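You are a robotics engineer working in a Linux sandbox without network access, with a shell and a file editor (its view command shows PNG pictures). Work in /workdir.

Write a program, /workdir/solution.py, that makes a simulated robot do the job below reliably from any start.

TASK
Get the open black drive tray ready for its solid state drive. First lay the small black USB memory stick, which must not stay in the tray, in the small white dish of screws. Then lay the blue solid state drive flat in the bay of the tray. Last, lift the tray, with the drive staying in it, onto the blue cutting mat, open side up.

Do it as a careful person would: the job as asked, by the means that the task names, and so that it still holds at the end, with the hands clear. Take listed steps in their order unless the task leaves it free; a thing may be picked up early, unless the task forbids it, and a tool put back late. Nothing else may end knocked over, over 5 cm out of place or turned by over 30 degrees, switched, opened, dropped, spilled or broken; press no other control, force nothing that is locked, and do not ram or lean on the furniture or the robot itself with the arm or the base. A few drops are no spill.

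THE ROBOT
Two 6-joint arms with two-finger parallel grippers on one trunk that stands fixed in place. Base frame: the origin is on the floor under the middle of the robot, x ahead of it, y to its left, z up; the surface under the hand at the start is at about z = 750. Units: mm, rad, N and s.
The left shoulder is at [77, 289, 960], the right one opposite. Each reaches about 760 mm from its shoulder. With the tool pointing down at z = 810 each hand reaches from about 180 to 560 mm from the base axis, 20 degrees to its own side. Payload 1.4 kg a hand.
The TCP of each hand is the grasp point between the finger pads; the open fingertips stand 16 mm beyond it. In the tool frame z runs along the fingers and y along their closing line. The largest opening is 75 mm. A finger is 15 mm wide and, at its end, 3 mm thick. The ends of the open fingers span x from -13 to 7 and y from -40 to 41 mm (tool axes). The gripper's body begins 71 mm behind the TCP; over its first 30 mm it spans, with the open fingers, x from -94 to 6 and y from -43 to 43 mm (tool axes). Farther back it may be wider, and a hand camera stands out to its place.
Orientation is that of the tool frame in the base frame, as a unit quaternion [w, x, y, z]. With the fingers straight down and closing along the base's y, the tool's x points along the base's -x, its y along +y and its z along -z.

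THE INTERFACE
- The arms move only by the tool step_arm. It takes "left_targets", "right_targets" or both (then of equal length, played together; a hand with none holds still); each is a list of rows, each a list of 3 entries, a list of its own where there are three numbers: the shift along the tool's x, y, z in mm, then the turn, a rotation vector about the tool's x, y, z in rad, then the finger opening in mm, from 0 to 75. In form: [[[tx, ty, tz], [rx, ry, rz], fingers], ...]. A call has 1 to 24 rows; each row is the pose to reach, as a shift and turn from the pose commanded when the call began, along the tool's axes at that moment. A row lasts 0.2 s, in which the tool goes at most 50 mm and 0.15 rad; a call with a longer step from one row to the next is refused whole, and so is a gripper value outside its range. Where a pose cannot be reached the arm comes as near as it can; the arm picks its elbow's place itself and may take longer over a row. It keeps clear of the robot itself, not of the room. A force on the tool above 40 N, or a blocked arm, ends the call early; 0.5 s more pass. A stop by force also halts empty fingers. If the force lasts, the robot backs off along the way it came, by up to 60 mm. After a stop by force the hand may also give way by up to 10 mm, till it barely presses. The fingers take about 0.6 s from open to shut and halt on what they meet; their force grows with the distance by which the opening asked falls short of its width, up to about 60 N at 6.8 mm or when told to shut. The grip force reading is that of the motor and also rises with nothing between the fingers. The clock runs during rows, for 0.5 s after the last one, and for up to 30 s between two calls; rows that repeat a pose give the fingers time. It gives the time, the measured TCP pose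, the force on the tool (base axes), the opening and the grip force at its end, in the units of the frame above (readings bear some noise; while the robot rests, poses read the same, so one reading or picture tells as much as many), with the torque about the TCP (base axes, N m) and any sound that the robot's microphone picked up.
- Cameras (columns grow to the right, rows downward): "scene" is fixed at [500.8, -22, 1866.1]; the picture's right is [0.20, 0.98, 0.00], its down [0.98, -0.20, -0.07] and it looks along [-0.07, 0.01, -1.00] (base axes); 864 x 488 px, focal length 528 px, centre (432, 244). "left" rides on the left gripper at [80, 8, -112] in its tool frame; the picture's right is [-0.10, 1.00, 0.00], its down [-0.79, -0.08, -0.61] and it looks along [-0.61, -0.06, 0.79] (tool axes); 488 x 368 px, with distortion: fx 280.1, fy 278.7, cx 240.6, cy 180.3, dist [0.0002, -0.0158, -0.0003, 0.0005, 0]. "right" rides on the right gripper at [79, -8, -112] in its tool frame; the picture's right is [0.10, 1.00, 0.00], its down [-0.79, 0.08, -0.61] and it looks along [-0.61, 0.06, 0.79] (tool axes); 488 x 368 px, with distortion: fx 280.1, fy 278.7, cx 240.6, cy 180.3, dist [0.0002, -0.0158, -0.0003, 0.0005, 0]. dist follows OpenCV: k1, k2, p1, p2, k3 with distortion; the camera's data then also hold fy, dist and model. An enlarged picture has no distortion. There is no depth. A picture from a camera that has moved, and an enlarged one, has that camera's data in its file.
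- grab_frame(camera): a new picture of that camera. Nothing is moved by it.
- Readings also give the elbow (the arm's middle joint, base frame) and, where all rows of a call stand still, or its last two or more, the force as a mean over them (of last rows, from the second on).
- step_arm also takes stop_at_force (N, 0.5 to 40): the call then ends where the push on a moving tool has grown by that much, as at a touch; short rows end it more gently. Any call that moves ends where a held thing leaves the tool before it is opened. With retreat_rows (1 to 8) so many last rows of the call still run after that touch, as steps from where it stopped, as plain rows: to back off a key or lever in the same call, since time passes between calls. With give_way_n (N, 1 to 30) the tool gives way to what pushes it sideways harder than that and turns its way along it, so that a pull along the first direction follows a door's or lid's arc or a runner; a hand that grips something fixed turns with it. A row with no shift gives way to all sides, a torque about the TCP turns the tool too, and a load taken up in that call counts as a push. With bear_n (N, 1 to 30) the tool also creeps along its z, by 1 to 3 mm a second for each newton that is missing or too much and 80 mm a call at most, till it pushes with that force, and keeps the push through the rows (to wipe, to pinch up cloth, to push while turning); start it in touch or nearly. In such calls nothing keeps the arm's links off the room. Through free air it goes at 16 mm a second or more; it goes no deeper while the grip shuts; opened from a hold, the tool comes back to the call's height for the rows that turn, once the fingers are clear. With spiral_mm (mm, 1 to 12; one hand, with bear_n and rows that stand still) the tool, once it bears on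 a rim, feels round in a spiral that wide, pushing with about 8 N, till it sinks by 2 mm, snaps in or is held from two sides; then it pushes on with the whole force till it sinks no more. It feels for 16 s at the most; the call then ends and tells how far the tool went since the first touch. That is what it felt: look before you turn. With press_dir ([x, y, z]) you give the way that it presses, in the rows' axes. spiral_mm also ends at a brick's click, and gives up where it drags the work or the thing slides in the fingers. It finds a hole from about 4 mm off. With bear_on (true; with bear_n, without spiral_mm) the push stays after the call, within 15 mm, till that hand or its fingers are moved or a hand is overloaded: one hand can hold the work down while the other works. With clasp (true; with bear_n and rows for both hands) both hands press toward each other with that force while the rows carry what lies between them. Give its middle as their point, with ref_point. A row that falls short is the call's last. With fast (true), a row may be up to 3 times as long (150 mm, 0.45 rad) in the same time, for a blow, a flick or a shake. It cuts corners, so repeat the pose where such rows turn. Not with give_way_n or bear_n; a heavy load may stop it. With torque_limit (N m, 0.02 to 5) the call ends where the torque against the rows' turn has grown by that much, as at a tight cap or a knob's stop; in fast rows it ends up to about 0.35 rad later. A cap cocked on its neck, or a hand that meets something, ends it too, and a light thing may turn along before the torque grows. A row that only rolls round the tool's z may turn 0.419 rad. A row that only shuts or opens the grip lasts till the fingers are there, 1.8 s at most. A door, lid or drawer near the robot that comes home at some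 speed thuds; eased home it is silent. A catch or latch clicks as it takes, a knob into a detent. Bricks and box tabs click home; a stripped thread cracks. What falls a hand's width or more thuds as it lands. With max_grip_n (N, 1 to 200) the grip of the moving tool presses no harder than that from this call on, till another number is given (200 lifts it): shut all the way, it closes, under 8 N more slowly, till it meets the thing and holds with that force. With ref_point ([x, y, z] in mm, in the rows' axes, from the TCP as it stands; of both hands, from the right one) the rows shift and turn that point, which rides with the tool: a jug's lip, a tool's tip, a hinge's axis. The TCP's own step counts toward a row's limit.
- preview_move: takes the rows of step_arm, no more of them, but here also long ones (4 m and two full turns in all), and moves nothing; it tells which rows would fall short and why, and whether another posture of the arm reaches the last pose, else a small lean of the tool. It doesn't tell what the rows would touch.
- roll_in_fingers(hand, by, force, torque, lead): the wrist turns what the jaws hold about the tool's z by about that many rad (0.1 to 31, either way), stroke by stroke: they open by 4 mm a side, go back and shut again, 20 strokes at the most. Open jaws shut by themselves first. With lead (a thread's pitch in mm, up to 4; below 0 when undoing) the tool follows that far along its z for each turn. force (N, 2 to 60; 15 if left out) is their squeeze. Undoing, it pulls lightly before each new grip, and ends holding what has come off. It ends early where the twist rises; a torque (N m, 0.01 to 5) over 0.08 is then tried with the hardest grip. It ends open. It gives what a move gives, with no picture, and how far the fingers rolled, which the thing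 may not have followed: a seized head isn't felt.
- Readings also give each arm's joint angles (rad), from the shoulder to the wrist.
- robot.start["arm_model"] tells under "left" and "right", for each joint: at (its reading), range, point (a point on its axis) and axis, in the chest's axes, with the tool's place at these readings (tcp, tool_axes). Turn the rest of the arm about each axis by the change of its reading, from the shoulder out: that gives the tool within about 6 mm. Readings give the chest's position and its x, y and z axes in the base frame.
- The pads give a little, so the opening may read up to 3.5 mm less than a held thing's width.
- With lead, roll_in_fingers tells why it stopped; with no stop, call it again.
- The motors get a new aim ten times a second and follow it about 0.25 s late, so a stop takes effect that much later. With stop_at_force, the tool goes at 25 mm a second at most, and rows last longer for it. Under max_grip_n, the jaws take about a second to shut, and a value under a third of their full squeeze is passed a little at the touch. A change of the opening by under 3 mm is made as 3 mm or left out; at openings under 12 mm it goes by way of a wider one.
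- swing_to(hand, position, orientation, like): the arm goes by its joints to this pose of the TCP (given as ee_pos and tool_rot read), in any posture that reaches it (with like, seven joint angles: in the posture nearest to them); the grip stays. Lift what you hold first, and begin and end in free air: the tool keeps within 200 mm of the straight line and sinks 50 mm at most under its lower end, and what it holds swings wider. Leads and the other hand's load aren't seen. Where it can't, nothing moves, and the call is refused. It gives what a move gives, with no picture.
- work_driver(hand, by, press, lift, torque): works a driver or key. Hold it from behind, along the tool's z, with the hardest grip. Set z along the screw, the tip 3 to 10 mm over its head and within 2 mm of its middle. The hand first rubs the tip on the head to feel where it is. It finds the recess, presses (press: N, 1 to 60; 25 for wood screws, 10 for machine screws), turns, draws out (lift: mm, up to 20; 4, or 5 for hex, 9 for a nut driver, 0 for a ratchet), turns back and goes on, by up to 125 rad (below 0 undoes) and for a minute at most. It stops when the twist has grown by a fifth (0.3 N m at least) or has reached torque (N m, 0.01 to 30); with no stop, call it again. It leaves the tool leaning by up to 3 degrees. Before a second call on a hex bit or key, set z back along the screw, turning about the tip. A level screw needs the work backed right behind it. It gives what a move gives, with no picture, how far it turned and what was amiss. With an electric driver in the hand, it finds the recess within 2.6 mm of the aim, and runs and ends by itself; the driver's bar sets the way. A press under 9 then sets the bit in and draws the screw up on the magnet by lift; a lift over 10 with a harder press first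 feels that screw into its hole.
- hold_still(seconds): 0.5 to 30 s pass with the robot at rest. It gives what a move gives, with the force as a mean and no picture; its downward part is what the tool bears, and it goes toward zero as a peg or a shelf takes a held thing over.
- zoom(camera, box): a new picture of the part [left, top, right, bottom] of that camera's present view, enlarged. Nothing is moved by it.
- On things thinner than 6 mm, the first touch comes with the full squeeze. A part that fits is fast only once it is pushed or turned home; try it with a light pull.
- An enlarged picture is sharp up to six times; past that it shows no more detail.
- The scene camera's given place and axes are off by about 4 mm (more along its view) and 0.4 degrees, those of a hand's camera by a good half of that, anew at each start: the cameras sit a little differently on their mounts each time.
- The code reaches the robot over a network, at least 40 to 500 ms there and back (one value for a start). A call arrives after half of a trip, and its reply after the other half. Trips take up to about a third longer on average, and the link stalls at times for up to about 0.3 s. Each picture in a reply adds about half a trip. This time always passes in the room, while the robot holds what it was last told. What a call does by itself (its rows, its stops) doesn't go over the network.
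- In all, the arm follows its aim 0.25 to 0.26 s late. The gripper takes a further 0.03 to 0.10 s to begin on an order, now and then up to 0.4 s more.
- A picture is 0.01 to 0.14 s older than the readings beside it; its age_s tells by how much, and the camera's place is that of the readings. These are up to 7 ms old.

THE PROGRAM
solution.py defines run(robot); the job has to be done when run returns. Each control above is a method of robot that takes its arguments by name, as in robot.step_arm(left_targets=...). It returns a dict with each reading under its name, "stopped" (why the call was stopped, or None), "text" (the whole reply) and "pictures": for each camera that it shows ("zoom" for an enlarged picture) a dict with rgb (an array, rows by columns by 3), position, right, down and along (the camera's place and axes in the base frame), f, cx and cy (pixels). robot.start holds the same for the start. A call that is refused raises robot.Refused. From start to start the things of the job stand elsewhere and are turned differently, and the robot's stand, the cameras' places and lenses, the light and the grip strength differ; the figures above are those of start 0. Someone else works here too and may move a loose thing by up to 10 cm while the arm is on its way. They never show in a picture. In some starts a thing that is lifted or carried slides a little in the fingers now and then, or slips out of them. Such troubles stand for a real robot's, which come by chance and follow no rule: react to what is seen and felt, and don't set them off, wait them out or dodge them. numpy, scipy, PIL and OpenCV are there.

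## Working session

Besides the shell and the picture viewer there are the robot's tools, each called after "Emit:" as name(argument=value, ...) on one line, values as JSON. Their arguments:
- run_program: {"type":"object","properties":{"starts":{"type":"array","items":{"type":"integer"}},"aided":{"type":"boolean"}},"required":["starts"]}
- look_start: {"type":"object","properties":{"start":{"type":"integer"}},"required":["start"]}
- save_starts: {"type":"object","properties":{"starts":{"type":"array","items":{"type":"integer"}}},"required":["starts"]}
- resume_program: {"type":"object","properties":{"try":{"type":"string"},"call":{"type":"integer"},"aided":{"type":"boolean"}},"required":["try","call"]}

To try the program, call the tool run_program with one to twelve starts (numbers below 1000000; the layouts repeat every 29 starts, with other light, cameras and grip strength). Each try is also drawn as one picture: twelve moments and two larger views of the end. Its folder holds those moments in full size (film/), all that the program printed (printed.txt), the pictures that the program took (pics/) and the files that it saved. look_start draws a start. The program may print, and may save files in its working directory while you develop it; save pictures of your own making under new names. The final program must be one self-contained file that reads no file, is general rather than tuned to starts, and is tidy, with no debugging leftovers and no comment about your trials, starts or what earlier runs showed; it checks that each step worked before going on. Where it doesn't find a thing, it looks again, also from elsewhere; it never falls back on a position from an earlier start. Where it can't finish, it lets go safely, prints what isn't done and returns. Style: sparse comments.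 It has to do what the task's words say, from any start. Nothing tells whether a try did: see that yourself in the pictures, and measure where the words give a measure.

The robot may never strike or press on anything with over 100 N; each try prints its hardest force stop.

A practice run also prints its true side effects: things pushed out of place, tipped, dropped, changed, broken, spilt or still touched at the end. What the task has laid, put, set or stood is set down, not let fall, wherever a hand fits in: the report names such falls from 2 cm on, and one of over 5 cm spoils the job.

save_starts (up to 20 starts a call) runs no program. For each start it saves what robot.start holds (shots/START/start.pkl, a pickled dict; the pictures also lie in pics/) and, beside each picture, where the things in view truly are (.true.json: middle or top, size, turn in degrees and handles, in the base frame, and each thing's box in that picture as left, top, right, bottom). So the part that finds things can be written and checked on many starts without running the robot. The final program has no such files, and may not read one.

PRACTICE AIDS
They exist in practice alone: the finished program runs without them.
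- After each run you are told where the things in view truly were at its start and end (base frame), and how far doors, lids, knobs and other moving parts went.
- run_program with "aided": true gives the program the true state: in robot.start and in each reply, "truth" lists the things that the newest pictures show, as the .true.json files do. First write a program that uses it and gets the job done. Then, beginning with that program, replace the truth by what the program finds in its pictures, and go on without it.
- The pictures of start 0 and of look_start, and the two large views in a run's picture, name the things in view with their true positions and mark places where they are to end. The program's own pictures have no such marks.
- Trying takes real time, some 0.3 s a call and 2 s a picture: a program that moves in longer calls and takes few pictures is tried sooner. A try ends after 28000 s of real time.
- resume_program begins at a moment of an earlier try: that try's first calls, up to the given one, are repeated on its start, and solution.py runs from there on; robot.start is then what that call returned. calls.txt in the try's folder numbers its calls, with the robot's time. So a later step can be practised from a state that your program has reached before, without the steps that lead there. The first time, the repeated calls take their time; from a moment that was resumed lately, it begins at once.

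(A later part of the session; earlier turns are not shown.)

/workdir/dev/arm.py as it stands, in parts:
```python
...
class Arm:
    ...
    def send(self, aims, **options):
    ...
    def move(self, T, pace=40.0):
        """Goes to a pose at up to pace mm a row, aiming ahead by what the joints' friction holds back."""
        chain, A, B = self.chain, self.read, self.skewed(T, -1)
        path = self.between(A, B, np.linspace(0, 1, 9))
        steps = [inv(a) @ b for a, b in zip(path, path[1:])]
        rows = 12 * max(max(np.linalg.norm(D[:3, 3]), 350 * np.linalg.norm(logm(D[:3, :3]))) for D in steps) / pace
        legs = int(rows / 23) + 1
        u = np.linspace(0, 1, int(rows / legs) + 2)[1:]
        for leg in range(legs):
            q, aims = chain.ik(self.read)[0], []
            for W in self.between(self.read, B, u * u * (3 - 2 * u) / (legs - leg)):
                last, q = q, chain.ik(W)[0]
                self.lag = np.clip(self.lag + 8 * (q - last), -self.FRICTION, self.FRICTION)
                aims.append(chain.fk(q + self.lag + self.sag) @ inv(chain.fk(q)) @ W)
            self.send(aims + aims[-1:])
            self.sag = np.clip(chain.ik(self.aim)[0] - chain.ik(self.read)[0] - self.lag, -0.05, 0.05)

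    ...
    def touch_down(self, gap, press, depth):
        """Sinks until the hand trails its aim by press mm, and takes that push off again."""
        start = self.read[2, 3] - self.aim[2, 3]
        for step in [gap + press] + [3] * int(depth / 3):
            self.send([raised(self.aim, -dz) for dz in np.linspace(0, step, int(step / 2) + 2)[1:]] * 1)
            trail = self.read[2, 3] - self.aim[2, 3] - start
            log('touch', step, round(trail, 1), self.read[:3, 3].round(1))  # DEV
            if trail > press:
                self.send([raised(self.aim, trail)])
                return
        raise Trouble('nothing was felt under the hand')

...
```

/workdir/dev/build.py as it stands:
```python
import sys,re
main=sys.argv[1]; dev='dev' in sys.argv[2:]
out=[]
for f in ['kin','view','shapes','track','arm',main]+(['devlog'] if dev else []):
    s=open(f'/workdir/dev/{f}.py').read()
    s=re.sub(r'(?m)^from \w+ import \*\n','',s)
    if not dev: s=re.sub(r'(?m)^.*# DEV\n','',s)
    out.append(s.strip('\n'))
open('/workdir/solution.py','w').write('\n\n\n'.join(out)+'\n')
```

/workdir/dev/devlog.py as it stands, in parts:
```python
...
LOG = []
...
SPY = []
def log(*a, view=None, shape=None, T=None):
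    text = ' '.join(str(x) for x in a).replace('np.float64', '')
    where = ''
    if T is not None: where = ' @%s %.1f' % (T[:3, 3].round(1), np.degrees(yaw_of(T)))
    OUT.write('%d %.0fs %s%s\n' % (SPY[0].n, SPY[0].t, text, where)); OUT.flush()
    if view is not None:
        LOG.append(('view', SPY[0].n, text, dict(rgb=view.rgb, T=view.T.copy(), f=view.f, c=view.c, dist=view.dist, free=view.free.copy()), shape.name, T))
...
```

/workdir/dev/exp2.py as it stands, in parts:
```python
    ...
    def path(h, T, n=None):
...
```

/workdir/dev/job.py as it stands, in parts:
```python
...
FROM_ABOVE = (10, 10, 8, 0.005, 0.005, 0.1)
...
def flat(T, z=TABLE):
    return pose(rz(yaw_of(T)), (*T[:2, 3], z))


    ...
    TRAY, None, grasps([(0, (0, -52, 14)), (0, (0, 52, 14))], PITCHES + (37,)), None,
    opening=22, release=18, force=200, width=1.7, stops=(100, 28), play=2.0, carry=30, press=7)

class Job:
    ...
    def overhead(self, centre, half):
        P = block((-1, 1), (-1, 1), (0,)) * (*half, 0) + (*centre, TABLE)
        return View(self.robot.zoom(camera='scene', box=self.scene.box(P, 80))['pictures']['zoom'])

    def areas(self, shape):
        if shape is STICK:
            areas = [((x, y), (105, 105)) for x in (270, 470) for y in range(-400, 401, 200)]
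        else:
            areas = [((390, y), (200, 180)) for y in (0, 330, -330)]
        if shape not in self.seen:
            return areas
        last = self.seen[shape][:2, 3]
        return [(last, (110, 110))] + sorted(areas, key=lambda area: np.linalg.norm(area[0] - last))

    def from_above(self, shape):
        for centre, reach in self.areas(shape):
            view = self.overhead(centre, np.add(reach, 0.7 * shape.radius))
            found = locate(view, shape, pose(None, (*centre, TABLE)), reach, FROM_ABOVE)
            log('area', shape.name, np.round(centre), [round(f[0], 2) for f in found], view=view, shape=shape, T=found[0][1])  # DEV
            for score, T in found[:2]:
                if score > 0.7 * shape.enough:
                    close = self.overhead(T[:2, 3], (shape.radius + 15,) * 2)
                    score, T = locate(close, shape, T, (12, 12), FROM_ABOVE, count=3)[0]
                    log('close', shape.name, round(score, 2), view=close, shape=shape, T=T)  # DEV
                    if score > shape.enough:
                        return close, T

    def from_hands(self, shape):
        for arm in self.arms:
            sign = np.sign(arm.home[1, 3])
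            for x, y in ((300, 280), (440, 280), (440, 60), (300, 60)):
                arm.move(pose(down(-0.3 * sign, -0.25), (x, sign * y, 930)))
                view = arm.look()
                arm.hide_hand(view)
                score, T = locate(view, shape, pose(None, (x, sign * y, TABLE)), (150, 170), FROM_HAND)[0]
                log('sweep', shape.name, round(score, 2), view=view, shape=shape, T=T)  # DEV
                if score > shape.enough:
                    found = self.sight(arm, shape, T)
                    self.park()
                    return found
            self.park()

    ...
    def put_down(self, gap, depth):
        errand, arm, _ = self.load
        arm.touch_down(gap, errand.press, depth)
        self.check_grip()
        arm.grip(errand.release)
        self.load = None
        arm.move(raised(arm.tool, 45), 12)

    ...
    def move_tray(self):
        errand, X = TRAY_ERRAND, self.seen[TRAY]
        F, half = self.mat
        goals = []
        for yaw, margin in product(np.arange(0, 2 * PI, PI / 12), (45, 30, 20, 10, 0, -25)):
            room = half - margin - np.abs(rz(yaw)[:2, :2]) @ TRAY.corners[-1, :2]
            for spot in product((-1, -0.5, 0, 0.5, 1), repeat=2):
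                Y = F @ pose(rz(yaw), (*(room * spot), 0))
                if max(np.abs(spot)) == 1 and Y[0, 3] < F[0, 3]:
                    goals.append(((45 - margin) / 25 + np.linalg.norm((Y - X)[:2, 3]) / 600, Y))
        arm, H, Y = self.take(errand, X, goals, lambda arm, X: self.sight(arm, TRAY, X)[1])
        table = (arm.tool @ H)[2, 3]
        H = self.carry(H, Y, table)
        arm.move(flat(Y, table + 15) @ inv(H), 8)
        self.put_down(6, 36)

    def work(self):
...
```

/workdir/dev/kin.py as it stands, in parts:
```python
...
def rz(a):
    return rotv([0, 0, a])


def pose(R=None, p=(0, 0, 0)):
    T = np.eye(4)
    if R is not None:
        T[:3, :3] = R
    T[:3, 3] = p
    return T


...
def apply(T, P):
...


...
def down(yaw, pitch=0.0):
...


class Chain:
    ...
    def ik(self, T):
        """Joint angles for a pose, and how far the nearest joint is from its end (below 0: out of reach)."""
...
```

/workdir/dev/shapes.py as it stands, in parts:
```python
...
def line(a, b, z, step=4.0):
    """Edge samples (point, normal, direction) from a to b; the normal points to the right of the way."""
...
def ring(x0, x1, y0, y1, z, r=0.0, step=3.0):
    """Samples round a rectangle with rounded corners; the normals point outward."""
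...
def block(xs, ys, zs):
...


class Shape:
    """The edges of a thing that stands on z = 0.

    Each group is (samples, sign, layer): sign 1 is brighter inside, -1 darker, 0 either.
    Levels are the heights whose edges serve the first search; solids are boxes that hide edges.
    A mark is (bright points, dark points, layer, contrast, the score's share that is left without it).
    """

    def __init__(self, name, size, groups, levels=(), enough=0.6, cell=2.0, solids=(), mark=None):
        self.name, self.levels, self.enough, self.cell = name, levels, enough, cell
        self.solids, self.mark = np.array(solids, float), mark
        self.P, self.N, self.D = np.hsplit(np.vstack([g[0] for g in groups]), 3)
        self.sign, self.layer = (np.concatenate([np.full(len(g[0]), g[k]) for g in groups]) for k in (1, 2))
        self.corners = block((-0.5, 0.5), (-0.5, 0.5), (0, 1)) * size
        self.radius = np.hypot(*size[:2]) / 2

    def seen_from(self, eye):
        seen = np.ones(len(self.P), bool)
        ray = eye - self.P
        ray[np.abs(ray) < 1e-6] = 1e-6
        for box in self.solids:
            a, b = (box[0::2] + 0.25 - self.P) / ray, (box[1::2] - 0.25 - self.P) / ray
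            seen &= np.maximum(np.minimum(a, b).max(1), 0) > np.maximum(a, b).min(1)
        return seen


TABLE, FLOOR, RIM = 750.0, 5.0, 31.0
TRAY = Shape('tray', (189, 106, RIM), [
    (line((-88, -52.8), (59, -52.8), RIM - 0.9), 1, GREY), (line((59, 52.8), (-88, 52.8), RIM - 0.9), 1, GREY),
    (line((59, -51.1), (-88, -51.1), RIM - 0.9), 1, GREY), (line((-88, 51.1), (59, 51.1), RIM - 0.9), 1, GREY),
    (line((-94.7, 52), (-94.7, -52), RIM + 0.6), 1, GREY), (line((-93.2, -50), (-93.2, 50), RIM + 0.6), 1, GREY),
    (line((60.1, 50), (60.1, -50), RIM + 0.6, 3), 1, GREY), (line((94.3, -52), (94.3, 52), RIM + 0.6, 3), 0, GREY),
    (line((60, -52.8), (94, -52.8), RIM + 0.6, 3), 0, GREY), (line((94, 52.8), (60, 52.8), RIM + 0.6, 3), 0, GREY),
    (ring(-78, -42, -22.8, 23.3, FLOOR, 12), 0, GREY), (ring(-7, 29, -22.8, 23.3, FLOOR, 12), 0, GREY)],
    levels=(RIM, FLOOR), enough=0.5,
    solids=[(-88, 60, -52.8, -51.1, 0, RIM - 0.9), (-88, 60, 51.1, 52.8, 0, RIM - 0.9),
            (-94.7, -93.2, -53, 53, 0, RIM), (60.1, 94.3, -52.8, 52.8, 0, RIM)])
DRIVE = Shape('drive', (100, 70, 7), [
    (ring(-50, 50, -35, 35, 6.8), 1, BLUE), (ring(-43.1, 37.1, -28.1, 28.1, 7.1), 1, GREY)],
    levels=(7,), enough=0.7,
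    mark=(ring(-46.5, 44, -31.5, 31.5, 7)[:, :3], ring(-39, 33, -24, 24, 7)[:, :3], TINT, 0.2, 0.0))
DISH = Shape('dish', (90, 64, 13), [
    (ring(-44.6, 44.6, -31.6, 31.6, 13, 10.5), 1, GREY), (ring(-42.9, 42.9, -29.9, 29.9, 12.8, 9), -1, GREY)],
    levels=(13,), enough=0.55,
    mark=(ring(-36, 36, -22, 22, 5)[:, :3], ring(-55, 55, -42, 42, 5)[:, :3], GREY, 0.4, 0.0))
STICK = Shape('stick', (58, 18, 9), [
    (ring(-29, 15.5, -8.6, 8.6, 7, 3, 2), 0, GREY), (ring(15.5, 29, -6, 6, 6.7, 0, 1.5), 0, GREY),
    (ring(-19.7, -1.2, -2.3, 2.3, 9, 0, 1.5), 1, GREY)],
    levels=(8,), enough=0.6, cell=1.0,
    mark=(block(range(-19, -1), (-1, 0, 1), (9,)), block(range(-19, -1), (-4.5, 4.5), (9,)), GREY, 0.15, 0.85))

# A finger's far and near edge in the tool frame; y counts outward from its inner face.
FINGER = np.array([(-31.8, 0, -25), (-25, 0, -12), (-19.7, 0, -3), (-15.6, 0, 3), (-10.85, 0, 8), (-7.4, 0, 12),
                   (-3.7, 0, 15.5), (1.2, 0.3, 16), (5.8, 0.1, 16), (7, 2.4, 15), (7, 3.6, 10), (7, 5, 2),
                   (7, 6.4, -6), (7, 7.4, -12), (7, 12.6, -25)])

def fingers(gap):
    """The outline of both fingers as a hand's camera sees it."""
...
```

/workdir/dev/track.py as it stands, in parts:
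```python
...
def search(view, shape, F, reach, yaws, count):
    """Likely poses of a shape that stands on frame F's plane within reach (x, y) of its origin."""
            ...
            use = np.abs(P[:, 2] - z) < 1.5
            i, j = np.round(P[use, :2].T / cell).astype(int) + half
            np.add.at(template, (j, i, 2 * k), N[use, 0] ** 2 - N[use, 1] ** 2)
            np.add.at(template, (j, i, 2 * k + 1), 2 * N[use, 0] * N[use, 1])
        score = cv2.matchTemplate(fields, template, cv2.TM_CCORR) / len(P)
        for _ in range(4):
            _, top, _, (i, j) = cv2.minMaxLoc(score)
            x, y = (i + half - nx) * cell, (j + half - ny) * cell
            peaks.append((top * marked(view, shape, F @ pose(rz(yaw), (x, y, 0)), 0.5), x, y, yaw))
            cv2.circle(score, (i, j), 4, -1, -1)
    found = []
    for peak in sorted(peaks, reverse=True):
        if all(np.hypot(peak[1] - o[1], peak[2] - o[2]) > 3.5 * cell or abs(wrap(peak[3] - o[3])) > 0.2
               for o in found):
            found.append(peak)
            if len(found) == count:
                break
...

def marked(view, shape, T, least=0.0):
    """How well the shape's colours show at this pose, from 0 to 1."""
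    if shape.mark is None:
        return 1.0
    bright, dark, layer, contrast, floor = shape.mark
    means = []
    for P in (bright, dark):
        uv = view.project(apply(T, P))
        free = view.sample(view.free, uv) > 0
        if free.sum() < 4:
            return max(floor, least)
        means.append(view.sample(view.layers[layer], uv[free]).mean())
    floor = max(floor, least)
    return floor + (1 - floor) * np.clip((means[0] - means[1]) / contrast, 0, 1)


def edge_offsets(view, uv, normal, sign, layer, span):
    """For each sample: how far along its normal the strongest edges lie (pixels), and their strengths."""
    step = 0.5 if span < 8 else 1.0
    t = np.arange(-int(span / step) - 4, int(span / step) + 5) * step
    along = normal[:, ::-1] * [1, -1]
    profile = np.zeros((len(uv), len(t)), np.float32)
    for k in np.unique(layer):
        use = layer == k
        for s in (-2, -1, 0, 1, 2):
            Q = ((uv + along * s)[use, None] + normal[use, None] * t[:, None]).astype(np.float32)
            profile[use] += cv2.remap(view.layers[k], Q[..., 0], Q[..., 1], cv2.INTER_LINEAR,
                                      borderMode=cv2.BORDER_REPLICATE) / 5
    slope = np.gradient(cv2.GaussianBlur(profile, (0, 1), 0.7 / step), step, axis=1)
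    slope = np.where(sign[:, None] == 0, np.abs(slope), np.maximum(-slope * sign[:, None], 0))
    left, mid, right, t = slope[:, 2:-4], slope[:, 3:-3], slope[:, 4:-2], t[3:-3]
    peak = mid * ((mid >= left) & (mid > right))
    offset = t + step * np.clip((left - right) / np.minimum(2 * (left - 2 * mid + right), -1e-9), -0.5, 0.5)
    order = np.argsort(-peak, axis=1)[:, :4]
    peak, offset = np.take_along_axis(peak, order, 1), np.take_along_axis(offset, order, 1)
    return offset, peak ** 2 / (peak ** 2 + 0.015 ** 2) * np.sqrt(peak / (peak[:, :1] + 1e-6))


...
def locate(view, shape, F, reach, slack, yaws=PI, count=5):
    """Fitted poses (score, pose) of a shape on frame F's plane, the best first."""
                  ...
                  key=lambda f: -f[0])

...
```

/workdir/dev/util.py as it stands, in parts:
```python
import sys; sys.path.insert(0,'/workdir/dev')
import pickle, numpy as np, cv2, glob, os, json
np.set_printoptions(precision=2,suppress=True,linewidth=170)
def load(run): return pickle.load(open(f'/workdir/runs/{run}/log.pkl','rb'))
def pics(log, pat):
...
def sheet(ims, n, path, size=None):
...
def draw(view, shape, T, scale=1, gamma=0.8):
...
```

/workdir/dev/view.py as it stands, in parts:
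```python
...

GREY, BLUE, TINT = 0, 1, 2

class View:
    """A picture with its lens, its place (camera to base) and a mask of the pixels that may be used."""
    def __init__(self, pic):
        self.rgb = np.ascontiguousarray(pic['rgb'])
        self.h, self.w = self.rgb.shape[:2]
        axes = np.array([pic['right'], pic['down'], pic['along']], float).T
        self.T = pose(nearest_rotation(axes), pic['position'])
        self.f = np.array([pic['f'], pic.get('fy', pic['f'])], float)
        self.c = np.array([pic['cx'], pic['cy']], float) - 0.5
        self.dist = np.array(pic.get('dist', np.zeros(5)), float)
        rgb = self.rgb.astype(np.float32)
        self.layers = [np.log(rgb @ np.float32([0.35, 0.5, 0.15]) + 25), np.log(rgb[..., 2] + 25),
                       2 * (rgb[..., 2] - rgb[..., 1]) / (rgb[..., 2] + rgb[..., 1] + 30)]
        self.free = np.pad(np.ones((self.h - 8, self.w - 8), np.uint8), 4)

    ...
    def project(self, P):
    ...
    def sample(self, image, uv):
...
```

```bash
cd /workdir; cat runs/008_start0/dev.txt | cut -c1-170; cat > dev/show.py <<'E'
import sys; sys.path.insert(0,'/workdir/dev')
from util import *
from arm import *
SH={s.name:s for s in (TRAY,DRIVE,DISH,STICK,fingers(75))}
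def mk(d):
    v=View(dict(rgb=d['rgb'],right=d['T'][:3,0],down=d['T'][:3,1],along=d['T'][:3,2],position=d['T'][:3,3],f=d['f'][0],fy=d['f'][1],cx=d['c'][0]+.5,cy=d['c'][1]+.5,dist=d['dist'])); v.free=d['free']; return v
def views(run):
    run=sorted(glob.glob(f'/workdir/runs/{run}*'))[-1]
    return [(e[1],e[2],mk(e[3]),SH[e[4]],e[5]) for e in pickle.load(open(run+'/log.pkl','rb')) if e[0]=='view']
if __name__=='__main__':
    import re
    ims=[]; a,b=(map(int,sys.argv[3].split('-')) if len(sys.argv)>3 else (0,9999))
    for run in sys.argv[1].split(','):
      for n,text,v,sh,T in views(run):
        if re.search(sys.argv[2],text) and a<=n<=b:
            im=draw(v,sh,T) if 'raw' not in sys.argv else (255*(v.rgb/255)**.8).astype(np.uint8)
            cs,_=cv2.findContours(v.free,cv2.RETR_LIST,cv2.CHAIN_APPROX_SIMPLE); cv2.drawContours(im,cs,-1,(0,160,0),1)
            im=cv2.resize(im,None,fx=400/im.shape[1],fy=400/im.shape[1],interpolation=cv2.INTER_AREA)
            cv2.putText(im,f'{run[-7:]} {n} {text[:26]}',(3,14),0,0.45,(255,255,0),1,cv2.LINE_AA); ims.append(im)
    print(len(ims)); sheet(ims[:20],4,'/workdir/dev/a.png',(400,305))
E
python3 dev/show.py 008 'sight|in hand|stick' 10-110
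```

```text
4 9s area dish [390   0] [(0.59), (0.59), (0.58), (0.58), (0.08)] @[543.  142.7 738.5] -179.8
5 9s close dish 0.42 @[530.2 130.1 746.5] -90.0
6 9s close dish 0.42 @[530.2 130.1 746.6] 90.0
7 9s area dish [390 330] [(0.51), (0.51), (0.5), (0.5), (0.5)] @[305.1 327.  743.9] 90.7
8 9s close dish 0.39 @[307.  323.3 752.2] 90.8
9 9s close dish 0.36 @[299.7 317.9 748.4] 90.8
10 9s area dish [ 390 -330] [(0.78), (0.78), (0.51), (0.51), (0.41)] @[ 304.2 -324.4  765.2] -174.5
11 9s close dish 0.88 @[ 306.1 -321.5  775.8] -174.5
11 9s inside stick 0.29 [27.5 21.6  5. ] @[ 280.9 -345.6  780.9] -174.6
12 9s area tray [390   0] [(0.9), (0.89), (0.89), (0.62), (0.58)] @[371.8  31.  758. ] 141.0
13 9s close tray 0.93 @[371.9  31.2 758.6] 141.0
13 9s inside stick 0.77 [-3.6  0.1  5. ] @[387.4  18.6 763.6] -128.6
13 9s plan stick right 0.59 pitch 0 at [391.  22. 774.] 51 to [ 311. -321.  776.] 6 ease 1.0
15 21s calibrate right 0.9 [-3.7 -1.4  0.8] @[-3.7 -1.4  0.8] 0.0
17 24s sight tray 0.94 shift [-0.7 23.6  1.7] tilt [-1.7 -3.2] @[371.2  54.8 751.7] 140.4
17 24s stick 0.66 [-19.8  -3.    5.1] @[384.8  37.8 756.6] -128.8
21 28s sight tray 0.93 shift [-1.3  0.4 -0.3] tilt [-0.3 -0.3] @[366.3  48.4 751.2] 140.3
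21 28s stick 0.67 [-20.   -0.2   5.1] @[381.4  35.4 756.4] -129.1
21 28s miss 40 [4.8 0.5 0.3] z 756.4
23 30s sight tray 0.91 shift [ 0.6 -0.8  0.2] tilt [-0.3 -0. ] @[366.6  47.3 751.5] 140.2
23 30s stick 0.74 [-19.7  -0.1   5.2] @[381.6  34.7 756.8] -131.2
23 30s miss 12 [-0.5  0.6  1.5] z 756.8
25 33s down [-2.4  1.7  2.6]
26 36s gap 17.5
27 38s gap 17.5
28 38s in hand 0.8 [-0.6 -0.1 -3.2] [ 0.2  2.8 -0.2] @[381.3  39.7 792.7] -131.2
32 48s gap 17.5
33 48s in hand 0.74 [1.6 0.1 0.3] [-0.2 -1.2  0.3] @[ 306.3 -321.3  796.4] -174.2
34 48s sight dish 0.91 shift [-5.7 -4.8  3.9] tilt [1.  0.3] @[ 300.5 -326.3  753.9] -175.6
36 50s sight dish 0.9 shift [-0.1 -0.9 -0.1] tilt [-0.   0.5] @[ 301.4 -326.9  753.7] -175.6
37 51s gap 17.5
38 51s in hand 0.72 [-0.3 -0.  -0.5] [-0.   0.2 -0. ] @[ 302.1 -325.5  781.8] -175.4
39 51s sight dish 0.9 shift [-0.4  1.4 -0.9] tilt [0.3 0.1] @[ 301.  -325.   752.8] -175.3
46 59s touch 5.4221564092068775 1.3 [ 306.  -324.3  779.8]
47 60s touch 3 1.7 [ 306.6 -324.8  777.2]
48 61s gap 17.5
54 69s area dish [ 301. -325.] [(0.93), (0.93), (0.93), (0.93), (0.56)] @[ 305.4 -322.6  771.6] 5.5
55 69s close dish 0.9 @[ 306.2 -321.4  776.3] -174.5
55 69s inside stick 0.69 [-0.2  0.6  5. ] @[ 306.5 -321.9  781.3] -175.3
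56 69s area tray [366.  47.] [(0.94), (0.94), (0.62), (0.6), (0.58)] @[371.9  31.1 758.6] 141.0
57 69s close tray 0.94 @[371.9  31.2 758.6] 141.0
57 69s inside drive 0.01 [ 5.8 -4.4  4.8] @[382.9  27.9 763.4] -127.6
58 69s area drive [390   0] [(0.02), (0.0), (0.0), (0.0), (0.0)] @[548.8 137.4 754.6] -180.0
59 69s area drive [390 330] [(0.98), (0.8), (0.76), (0.67), (0.66)] @[304.1 317.4 760.5] -89.1
60 69s close drive 0.99 @[303.8 318.  758.7] -89.2
60 69s plan drive left 0.54 pitch 0 at [304. 318. 767.] -89 to [385.  21. 772.] -39 ease 1.0
63 82s calibrate left 0.86 [-3.  -1.7  2.6] @[-3.  -1.7  2.6] -0.1
65 86s sight drive 0.99 shift [-4.3  8.8 -0.2] tilt [-0.9 -0.3] @[299.5 326.8 749.8] -81.4
67 88s sight drive 0.98 shift [ 0.6  0.1 -0.5] tilt [-0.3  0.2] @[298.3 326.3 749.3] -81.3
67 88s miss 25 [-0.1  0.8 -1.4] z 749.3
71 91s sight drive 0.93 shift [ 0.4 -0.6  0.2] tilt [-0.1  0.2] @[298.5 325.9 749.5] -81.4
71 91s miss 9 [ 0.4 -0.1  0.3] z 749.5
72 93s down [0.5 0.4 0.9]
73 95s gap 69.3
74 97s gap 69.3
75 97s in hand 0.95 [-0.2  0.  -0.1] [-0.1 -0.1 -0.1] @[300.1 326.  794.5] -81.5
78 105s gap 69.3
79 105s in hand 0.99 [-0.1 -0.   0.3] [-0.4 -0.1 -0.1] @[385.3  22.7 794.3] -39.2
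80 105s sight tray 0.56 shift [-7.3 -4.   1. ] tilt [0.5 0.4] @[364.6  27.2 751. ] 148.6
83 108s sight tray 0.55 shift [0.4 0.1 0.6] tilt [-0.   0.2] @[365.5  27.7 751.5] 148.5
88 114s gap 69.3
89 114s in hand 0.99 [-0. -0.  0.] [ 0. -0.  0.] @[381.1  20.9 774.9] -31.3
90 114s sight tray 0.62 shift [1.9 1.2 0.1] tilt [-0.5 -0.6] @[367.4  29.1 751.6] 148.8
97 122s touch 7.315736039317926 2.8 [379.5  22.7 772.8]
98 122s gap 69.3
105 135s area dish [ 306. -321.] [(0.93), (0.93), (0.93), (0.93), (0.57)] @[ 305.4 -322.6  771.7] 5.5
106 135s close dish 0.9 @[ 306.2 -321.3  776.3] -174.5
106 135s inside stick 0.69 [-0.2  0.6  5. ] @[ 306.5 -321.9  781.3] -175.2
107 135s area tray [367.  29.] [(0.83), (0.83), (0.63), (0.57), (0.4)] @[371.9  31.2 758.4] 141.0
108 135s close tray 0.84 @[371.9  31.2 758.6] 141.0
108 135s inside drive 0.99 [ 1.8 -2.2  5.1] @[384.6  23.8 763.7] -38.7
109 135s plan tray right 1.16 pitch 0 at [339.  -9. 780.] -39 to [ 545. -140.  783.] -90 ease 1.0
112 145s sight tray 0.7 shift [-3.1 17.   3.2] tilt [-0.4 -1.6] @[368.8  48.3 753.2] 140.4
114 147s sight tray 0.68 shift [-2.   2.   0.5] tilt [-0.3  0. ] @[365.9  46.7 751.9] 140.3
114 147s miss 28 [ 2.3 -1.4  1.9] z 751.8
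115 150s down [0.2 0.1 0. ]
116 151s gap 1.3
117 153s gap 1.3
118 153s in hand 0.59 [-0.7 -0.3  1.1] [-0.3  0.3 -0.2] @[362.9  41.8 772.7] 140.0
120 159s gap 1.3
121 159s in hand 0.54 [1.4 1.5 1.8] [-1.5 -1.3  0.4] @[ 593.8 -136.6  788.1] 90.6
123 163s touch 13 5.0 [ 551.6 -137.7  787.1]
124 164s touch 3 6.6 [ 553.7 -137.4  785.7]
125 165s touch 3 9.4 [ 554.2 -137.   785.5]
126 166s gap 1.3
133 178s area dish [ 306. -321.] [(0.93), (0.93), (0.93), (0.58), (0.57)] @[ 305.4 -322.6  771.6] 5.5
134 178s close dish 0.9 @[ 306.2 -321.4  776.3] -174.5
134 178s inside stick 0.69 [-0.2  0.6  5. ] @[ 306.4 -321.9  781.3] -175.3
135 178s area tray [366.  47.] [(0.23), (0.23), (0.22), (0.21), (0.2)] @[447.6  63.5 738.5] -90.5
136 178s area tray [390   0] [(0.6), (0.6), (0.56), (0.53), (0.39)] @[ 587.3 -179.6  749.3] -89.9
137 178s close tray 0.52 @[ 587.7 -179.7  745.8] -89.8
137 178s inside drive 0.74 [-1.9 20.   5.5] @[ 607.6 -161.4  751.3] -89.3
138 178s area drive [298. 326.] [(0.0), (0.0), (0.0), (0.0), (0.0)] @[201.6 385.7 750.1] -90.2
139 178s area drive [390 330] [(0.07), (0.06), (0.05), (0.03), (0.02)] @[533.5 392.9 751.4] -86.1
140 178s area drive [390   0] [(0.44), (0.38), (0.33), (0.29), (0.29)] @[ 583.  -161.   754.2] -90.6
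141 178s area drive [ 390 -330] [(0.02), (0.01), (0.01), (0.01), (0.01)] @[ 295.9 -331.2  743.9] 5.1
143 189s sweep drive 0.0 @[235.2 113.7 744.3] 104.2
144 191s REPLY None {'left hand out of reach, approached as far as the arm can': 'row 5 (row 5: joint 4 at its end (1 is at the shoulder); short by 21.0 mm and 0.0 rad)'}
144 191s PRINT the left arm stopped short: out of reach
147 196s area dish [ 306. -321.] [(0.93), (0.93), (0.93), (0.57), (0.56)] @[ 305.4 -322.6  771.6] 5.5
148 196s close dish 0.9 @[ 306.2 -321.3  776.3] -174.5
148 196s inside stick 0.69 [-0.2  0.6  5. ] @[ 306.4 -321.9  781.3] -175.3
149 196s area tray [ 588. -180.] [(0.62), (0.53), (0.51), (0.48), (0.47)] @[ 603.9 -145.8  760.7] 90.3
150 196s close tray 0.71 @[ 603.7 -145.8  760.2] 90.4
150 196s inside drive 0.92 [ 2.1 -2.4  5.1] @[ 606.2 -160.1  765.3] -89.3
151 196s cpu 23
25
```

View /workdir/dev/a.png

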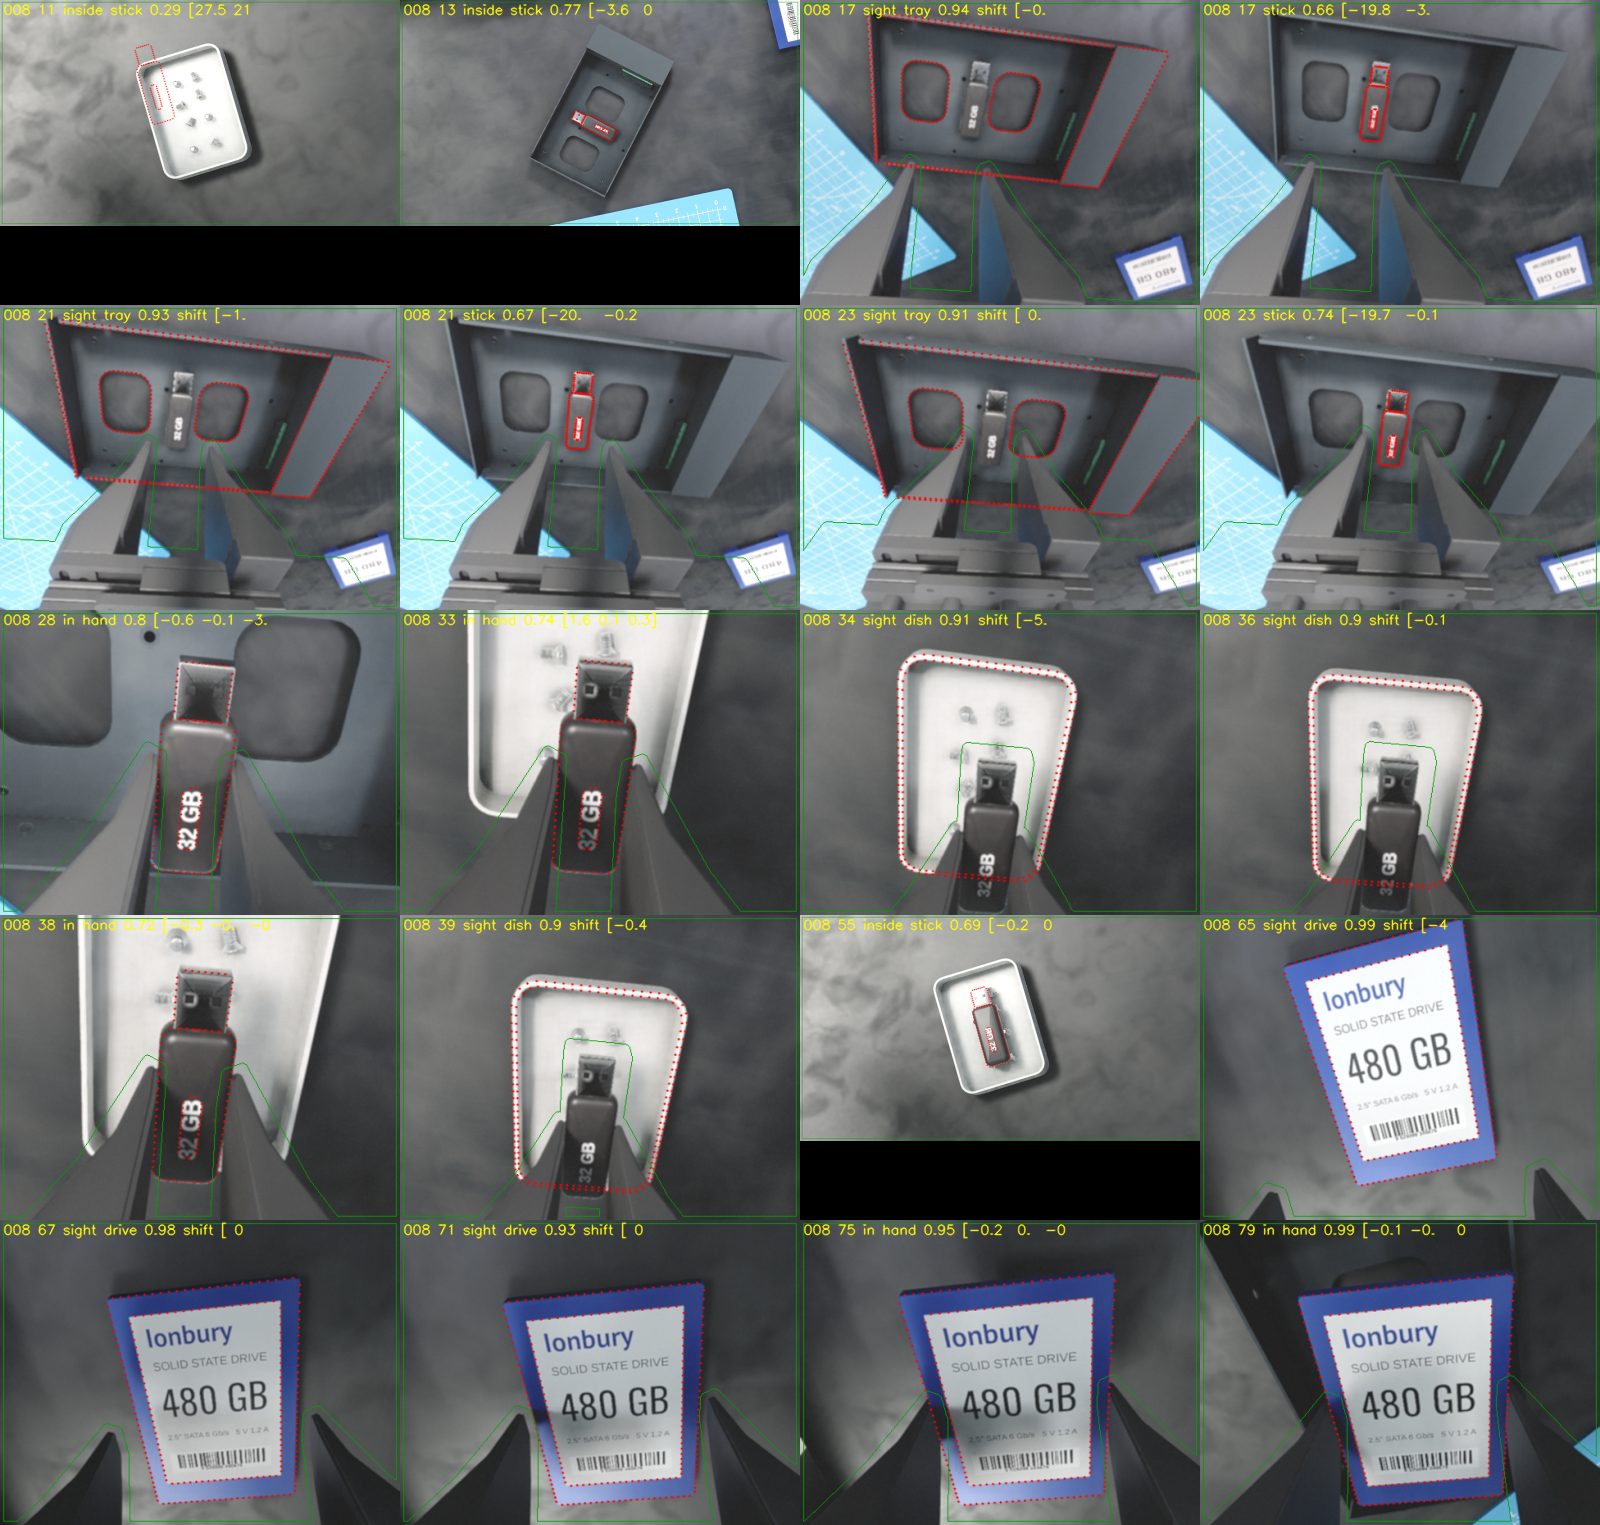

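```bash
cd /workdir; python3 dev/show.py 008 'sight tray|in hand|close tray|area tray' 80-150
```

```text
15
```

View /workdir/dev/a.png

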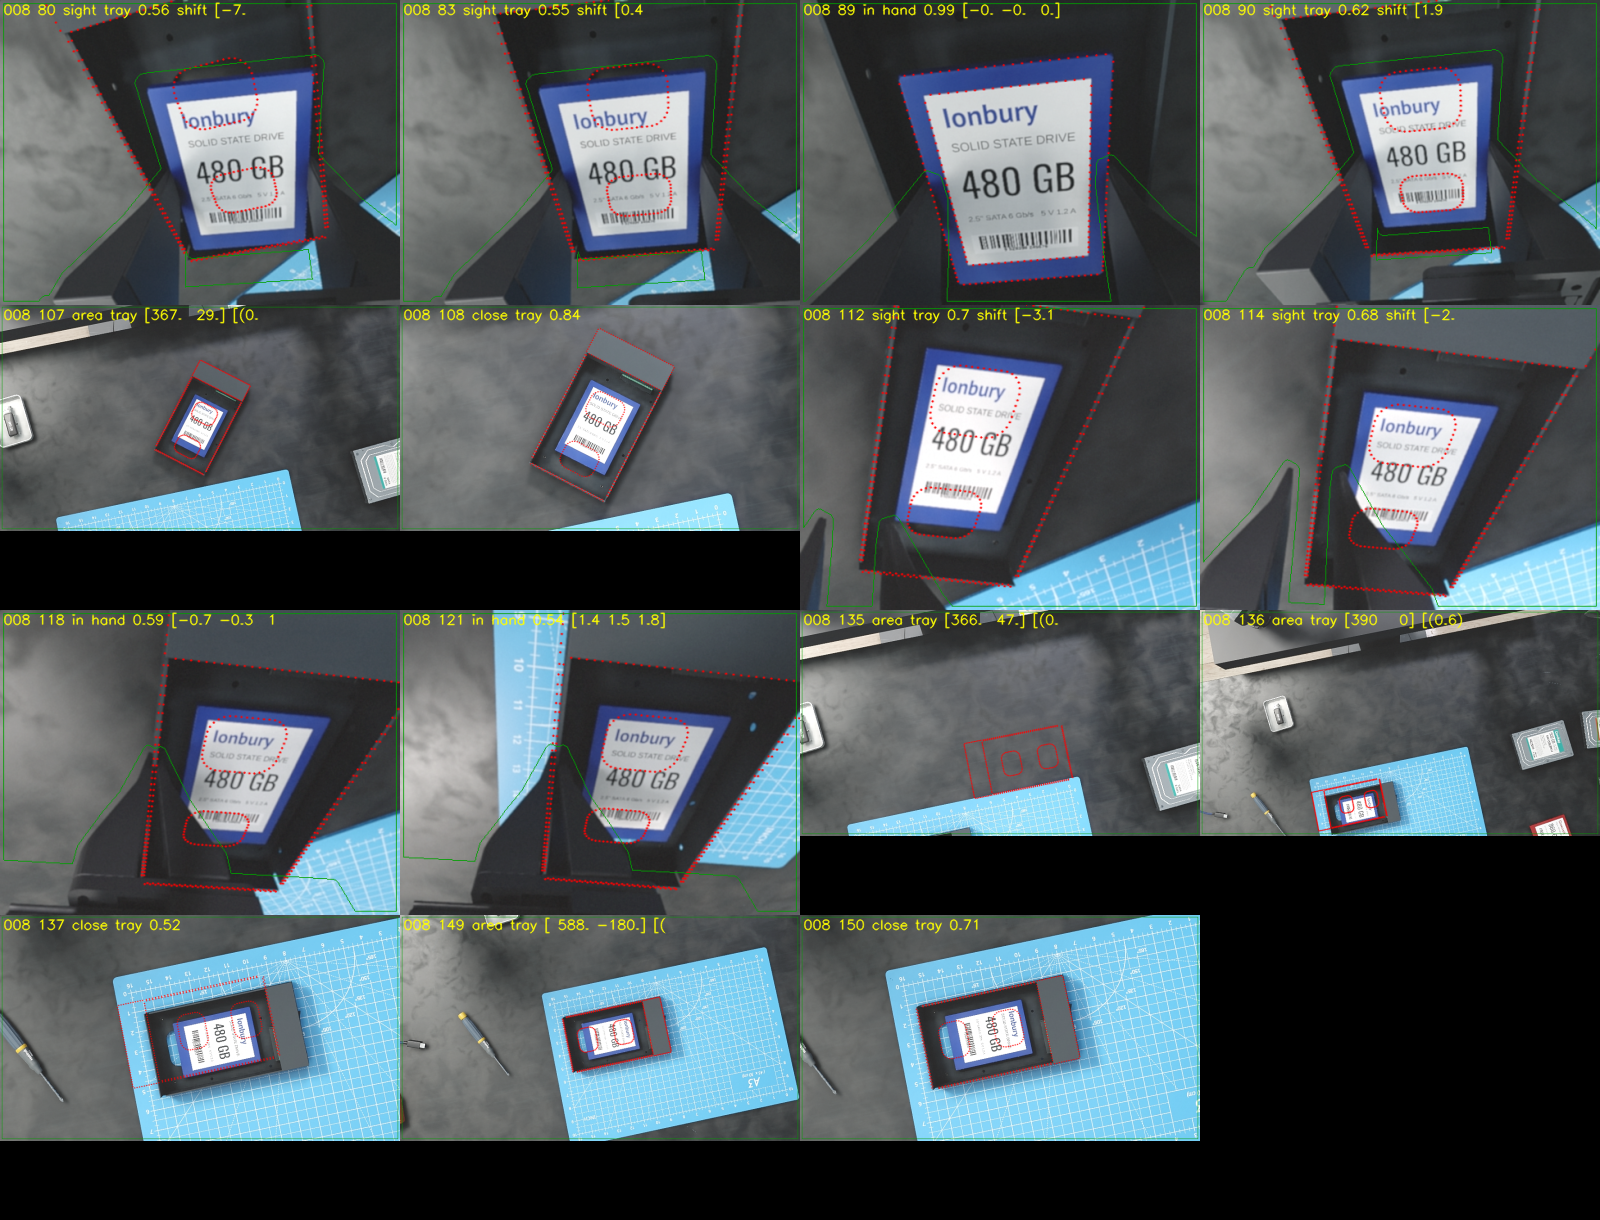

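```bash
cd /workdir; python3 - <<'E'
s=open('dev/view.py').read()
s=s.replace("GREY, BLUE, TINT = 0, 1, 2","GREY, BLUE, TINT, CYAN = range(4)")
a=s.index("        rgb = self.rgb.astype"); b=s.index("        self.free =")
s=s[:a]+'''        r, g, b = cv2.split(self.rgb.astype(np.float32))
        self.layers = [np.log(0.35 * r + 0.5 * g + 0.15 * b + 25), np.log(b + 25), 2 * (b - g) / (b + g + 30),
                       ((g > r + 25) & (b > r + 45) & (g > 120)).astype(np.float32)]
'''+s[b:]
open('dev/view.py','w').write(s)

s=open('dev/shapes.py').read()
s=s.replace("    A mark is (bright points, dark points, layer, contrast, the score's share that is left without it).\n","    mark(mean) rates the colours from 0 to 1, given mean(layer, points).\n")
s=s.replace("solids=(), mark=None)","solids=(), mark=lambda mean: 1.0)")
a=s.index("TABLE, FLOOR"); b=s.index("# A finger's")
s=s[:a]+'''TABLE, FLOOR, RIM = 750.0, 5.0, 31.0
TRAY_BODY = np.vstack([block((68, 86), range(-45, 46, 15), (RIM,)), block(range(-85, 56, 20), (-48, 48), (RIM,))])
TRAY = Shape('tray', (189, 106, RIM), [
    (line((-88, -52.8), (59, -52.8), RIM - 0.9), 0, GREY), (line((59, 52.8), (-88, 52.8), RIM - 0.9), 0, GREY),
    (line((59, -51.1), (-88, -51.1), RIM - 0.9), 1, GREY), (line((-88, 51.1), (59, 51.1), RIM - 0.9), 1, GREY),
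    (line((-94.7, 52), (-94.7, -52), RIM + 0.6), 0, GREY), (line((-93.2, -50), (-93.2, 50), RIM + 0.6), 1, GREY),
    (line((60.1, 50), (60.1, -50), RIM + 0.6, 3), 1, GREY), (line((94.3, -52), (94.3, 52), RIM + 0.6, 3), 0, GREY),
    (line((60, -52.8), (94, -52.8), RIM + 0.6, 3), 0, GREY), (line((94, 52.8), (60, 52.8), RIM + 0.6, 3), 0, GREY),
    (ring(-78, -42, -22.8, 23.3, FLOOR, 12), 0, GREY), (ring(-7, 29, -22.8, 23.3, FLOOR, 12), 0, GREY)],
    levels=(RIM, FLOOR), enough=0.55,
    solids=[(-88, 60, -52.8, -51.1, 0, RIM - 0.9), (-88, 60, 51.1, 52.8, 0, RIM - 0.9),
            (-94.7, -93.2, -53, 53, 0, RIM), (60.1, 94.3, -52.8, 52.8, 0, RIM)],
    mark=lambda mean: 1.1 - 2 * mean(CYAN, TRAY_BODY))
BORDER, LABEL = ring(-46.5, 44, -31.5, 31.5, 7)[:, :3], ring(-39, 33, -24, 24, 7)[:, :3]
DRIVE = Shape('drive', (100, 70, 7), [
    (ring(-50, 50, -35, 35, 6.8), 1, BLUE), (ring(-43.1, 37.1, -28.1, 28.1, 7.1), 1, GREY)],
    levels=(7,), enough=0.7, mark=lambda mean: (mean(TINT, BORDER) - mean(TINT, LABEL)) / 0.2)
HOLLOW, AROUND = ring(-39, 39, -26, 26, 9, 8)[:, :3], ring(-55, 55, -42, 42, 5)[:, :3]
DISH = Shape('dish', (90, 64, 13), [
    (ring(-44.6, 44.6, -31.6, 31.6, 13, 10.5), 1, GREY), (ring(-42.9, 42.9, -29.9, 29.9, 12.8, 9), -1, GREY)],
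    levels=(13,), enough=0.55,
    mark=lambda mean: min((mean(GREY, HOLLOW) - mean(GREY, AROUND)) / 0.3, 1.2 - 2 * mean(CYAN, HOLLOW)))
LETTERS, SHELL = block(range(-19, -1), (-1, 0, 1), (9,)), block(range(-19, -1), (-4.5, 4.5), (9,))
STICK = Shape('stick', (58, 18, 9), [
    (ring(-29, 15.5, -8.6, 8.6, 7, 3, 2), 0, GREY), (ring(15.5, 29, -6, 6, 6.7, 0, 1.5), 0, GREY),
    (ring(-19.7, -1.2, -2.3, 2.3, 9, 0, 1.5), 1, GREY)],
    levels=(8,), enough=0.5, cell=1.0, mark=lambda mean: 0.8 + max(mean(GREY, LETTERS) - mean(GREY, SHELL), 0) / 0.7)

'''+s[b:]
open('dev/shapes.py','w').write(s)

s=open('dev/track.py').read()
a=s.index("def marked"); b=s.index("def edge_offsets")
s=s[:a]+'''def marked(view, shape, T):
    """How well the shape's colours show at this pose, from 0 to 1."""
    def mean(layer, P):
        uv = view.project(apply(T, P))
        free = view.sample(view.free, uv)
        return float(view.sample(view.layers[layer], uv) @ free) / max(int(free.sum()), 1)
    return np.clip(shape.mark(mean), 0, 1)


'''+s[b:]
s=s.replace("top * marked(view, shape, F @ pose(rz(yaw), (x, y, 0)), 0.5)","top * (1 + marked(view, shape, F @ pose(rz(yaw), (x, y, 0))))")
open('dev/track.py','w').write(s)

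s=open('dev/arm.py').read()
s=s.replace('''            self.send(aims + aims[-1:])
''','''            q0, a0 = chain.ik(self.read)[0], chain.ik(self.aim)[0]  # DEV
            self.send(aims + aims[-1:])
            LOG.append(('move', SPY[0].n, self.side, q0, a0, q, chain.ik(self.aim)[0], chain.ik(self.read)[0], self.lag.copy(), self.sag.copy(), W[:3, 3] - self.read[:3, 3], len(aims)))  # DEV
''').replace("[1:]] * 1)","[1:]])")
open('dev/arm.py','w').write(s)

s=open('dev/job.py').read()
a=s.index("    def areas"); b=s.index("    def from_hands")
s=s[:a]+'''    def areas(self, shape):
        if shape is STICK:
            areas = [((x, y), (105, 105)) for x in (270, 470) for y in range(-400, 401, 200)]
        else:
            areas = [((390, y), (200, 180)) for y in (0, 330, -330)] + [((660, 0), (120, 260))]
        if shape not in self.seen:
            return areas
        last = self.seen[shape][:2, 3]
        return [(last, (35, 35)), (last, (130, 130))] + sorted(areas, key=lambda area: np.linalg.norm(area[0] - last))

    def from_above(self, shape):
        best, found = shape.enough, None
        for centre, reach in self.areas(shape):
            view = self.overhead(centre, np.add(reach, 0.75 * shape.radius))
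            score, T = locate(view, shape, pose(None, (*centre, TABLE)), reach, FROM_ABOVE)[0]
            log('area', shape.name, np.round(centre), round(score, 2), view=view, shape=shape, T=T)  # DEV
            if max(reach) > 40 and score > 0.75 * shape.enough:
                view = self.overhead(T[:2, 3], (shape.radius + 15,) * 2)
                score, T = locate(view, shape, T, (12, 12), FROM_ABOVE, count=3)[0]
                log('close', shape.name, round(score, 2), view=view, shape=shape, T=T)  # DEV
            if score > best:
                best, found = score, (view, T)
            if best > shape.enough + 0.17:
                break
        return found

'''+s[b:]
s=s.replace("for x, y in ((300, 280), (440, 280), (440, 60), (300, 60)):","for x, y in ((280, 280), (420, 280), (390, 60), (280, 60)):").replace("down(-0.3 * sign, -0.25), (x, sign * y, 930)","down(-0.3 * sign, -0.1), (x, sign * y, 910)")
s=s.replace('''        self.put_down(6, 36)
''','''        self.seen[TRAY] = flat(Y)
        self.put_down(6, 36)
''')
s=s.replace("carry=30, press=7","carry=30, press=5")
open('dev/job.py','w').write(s)
E
python3 dev/build.py job dev
```

```text
(no output)
```

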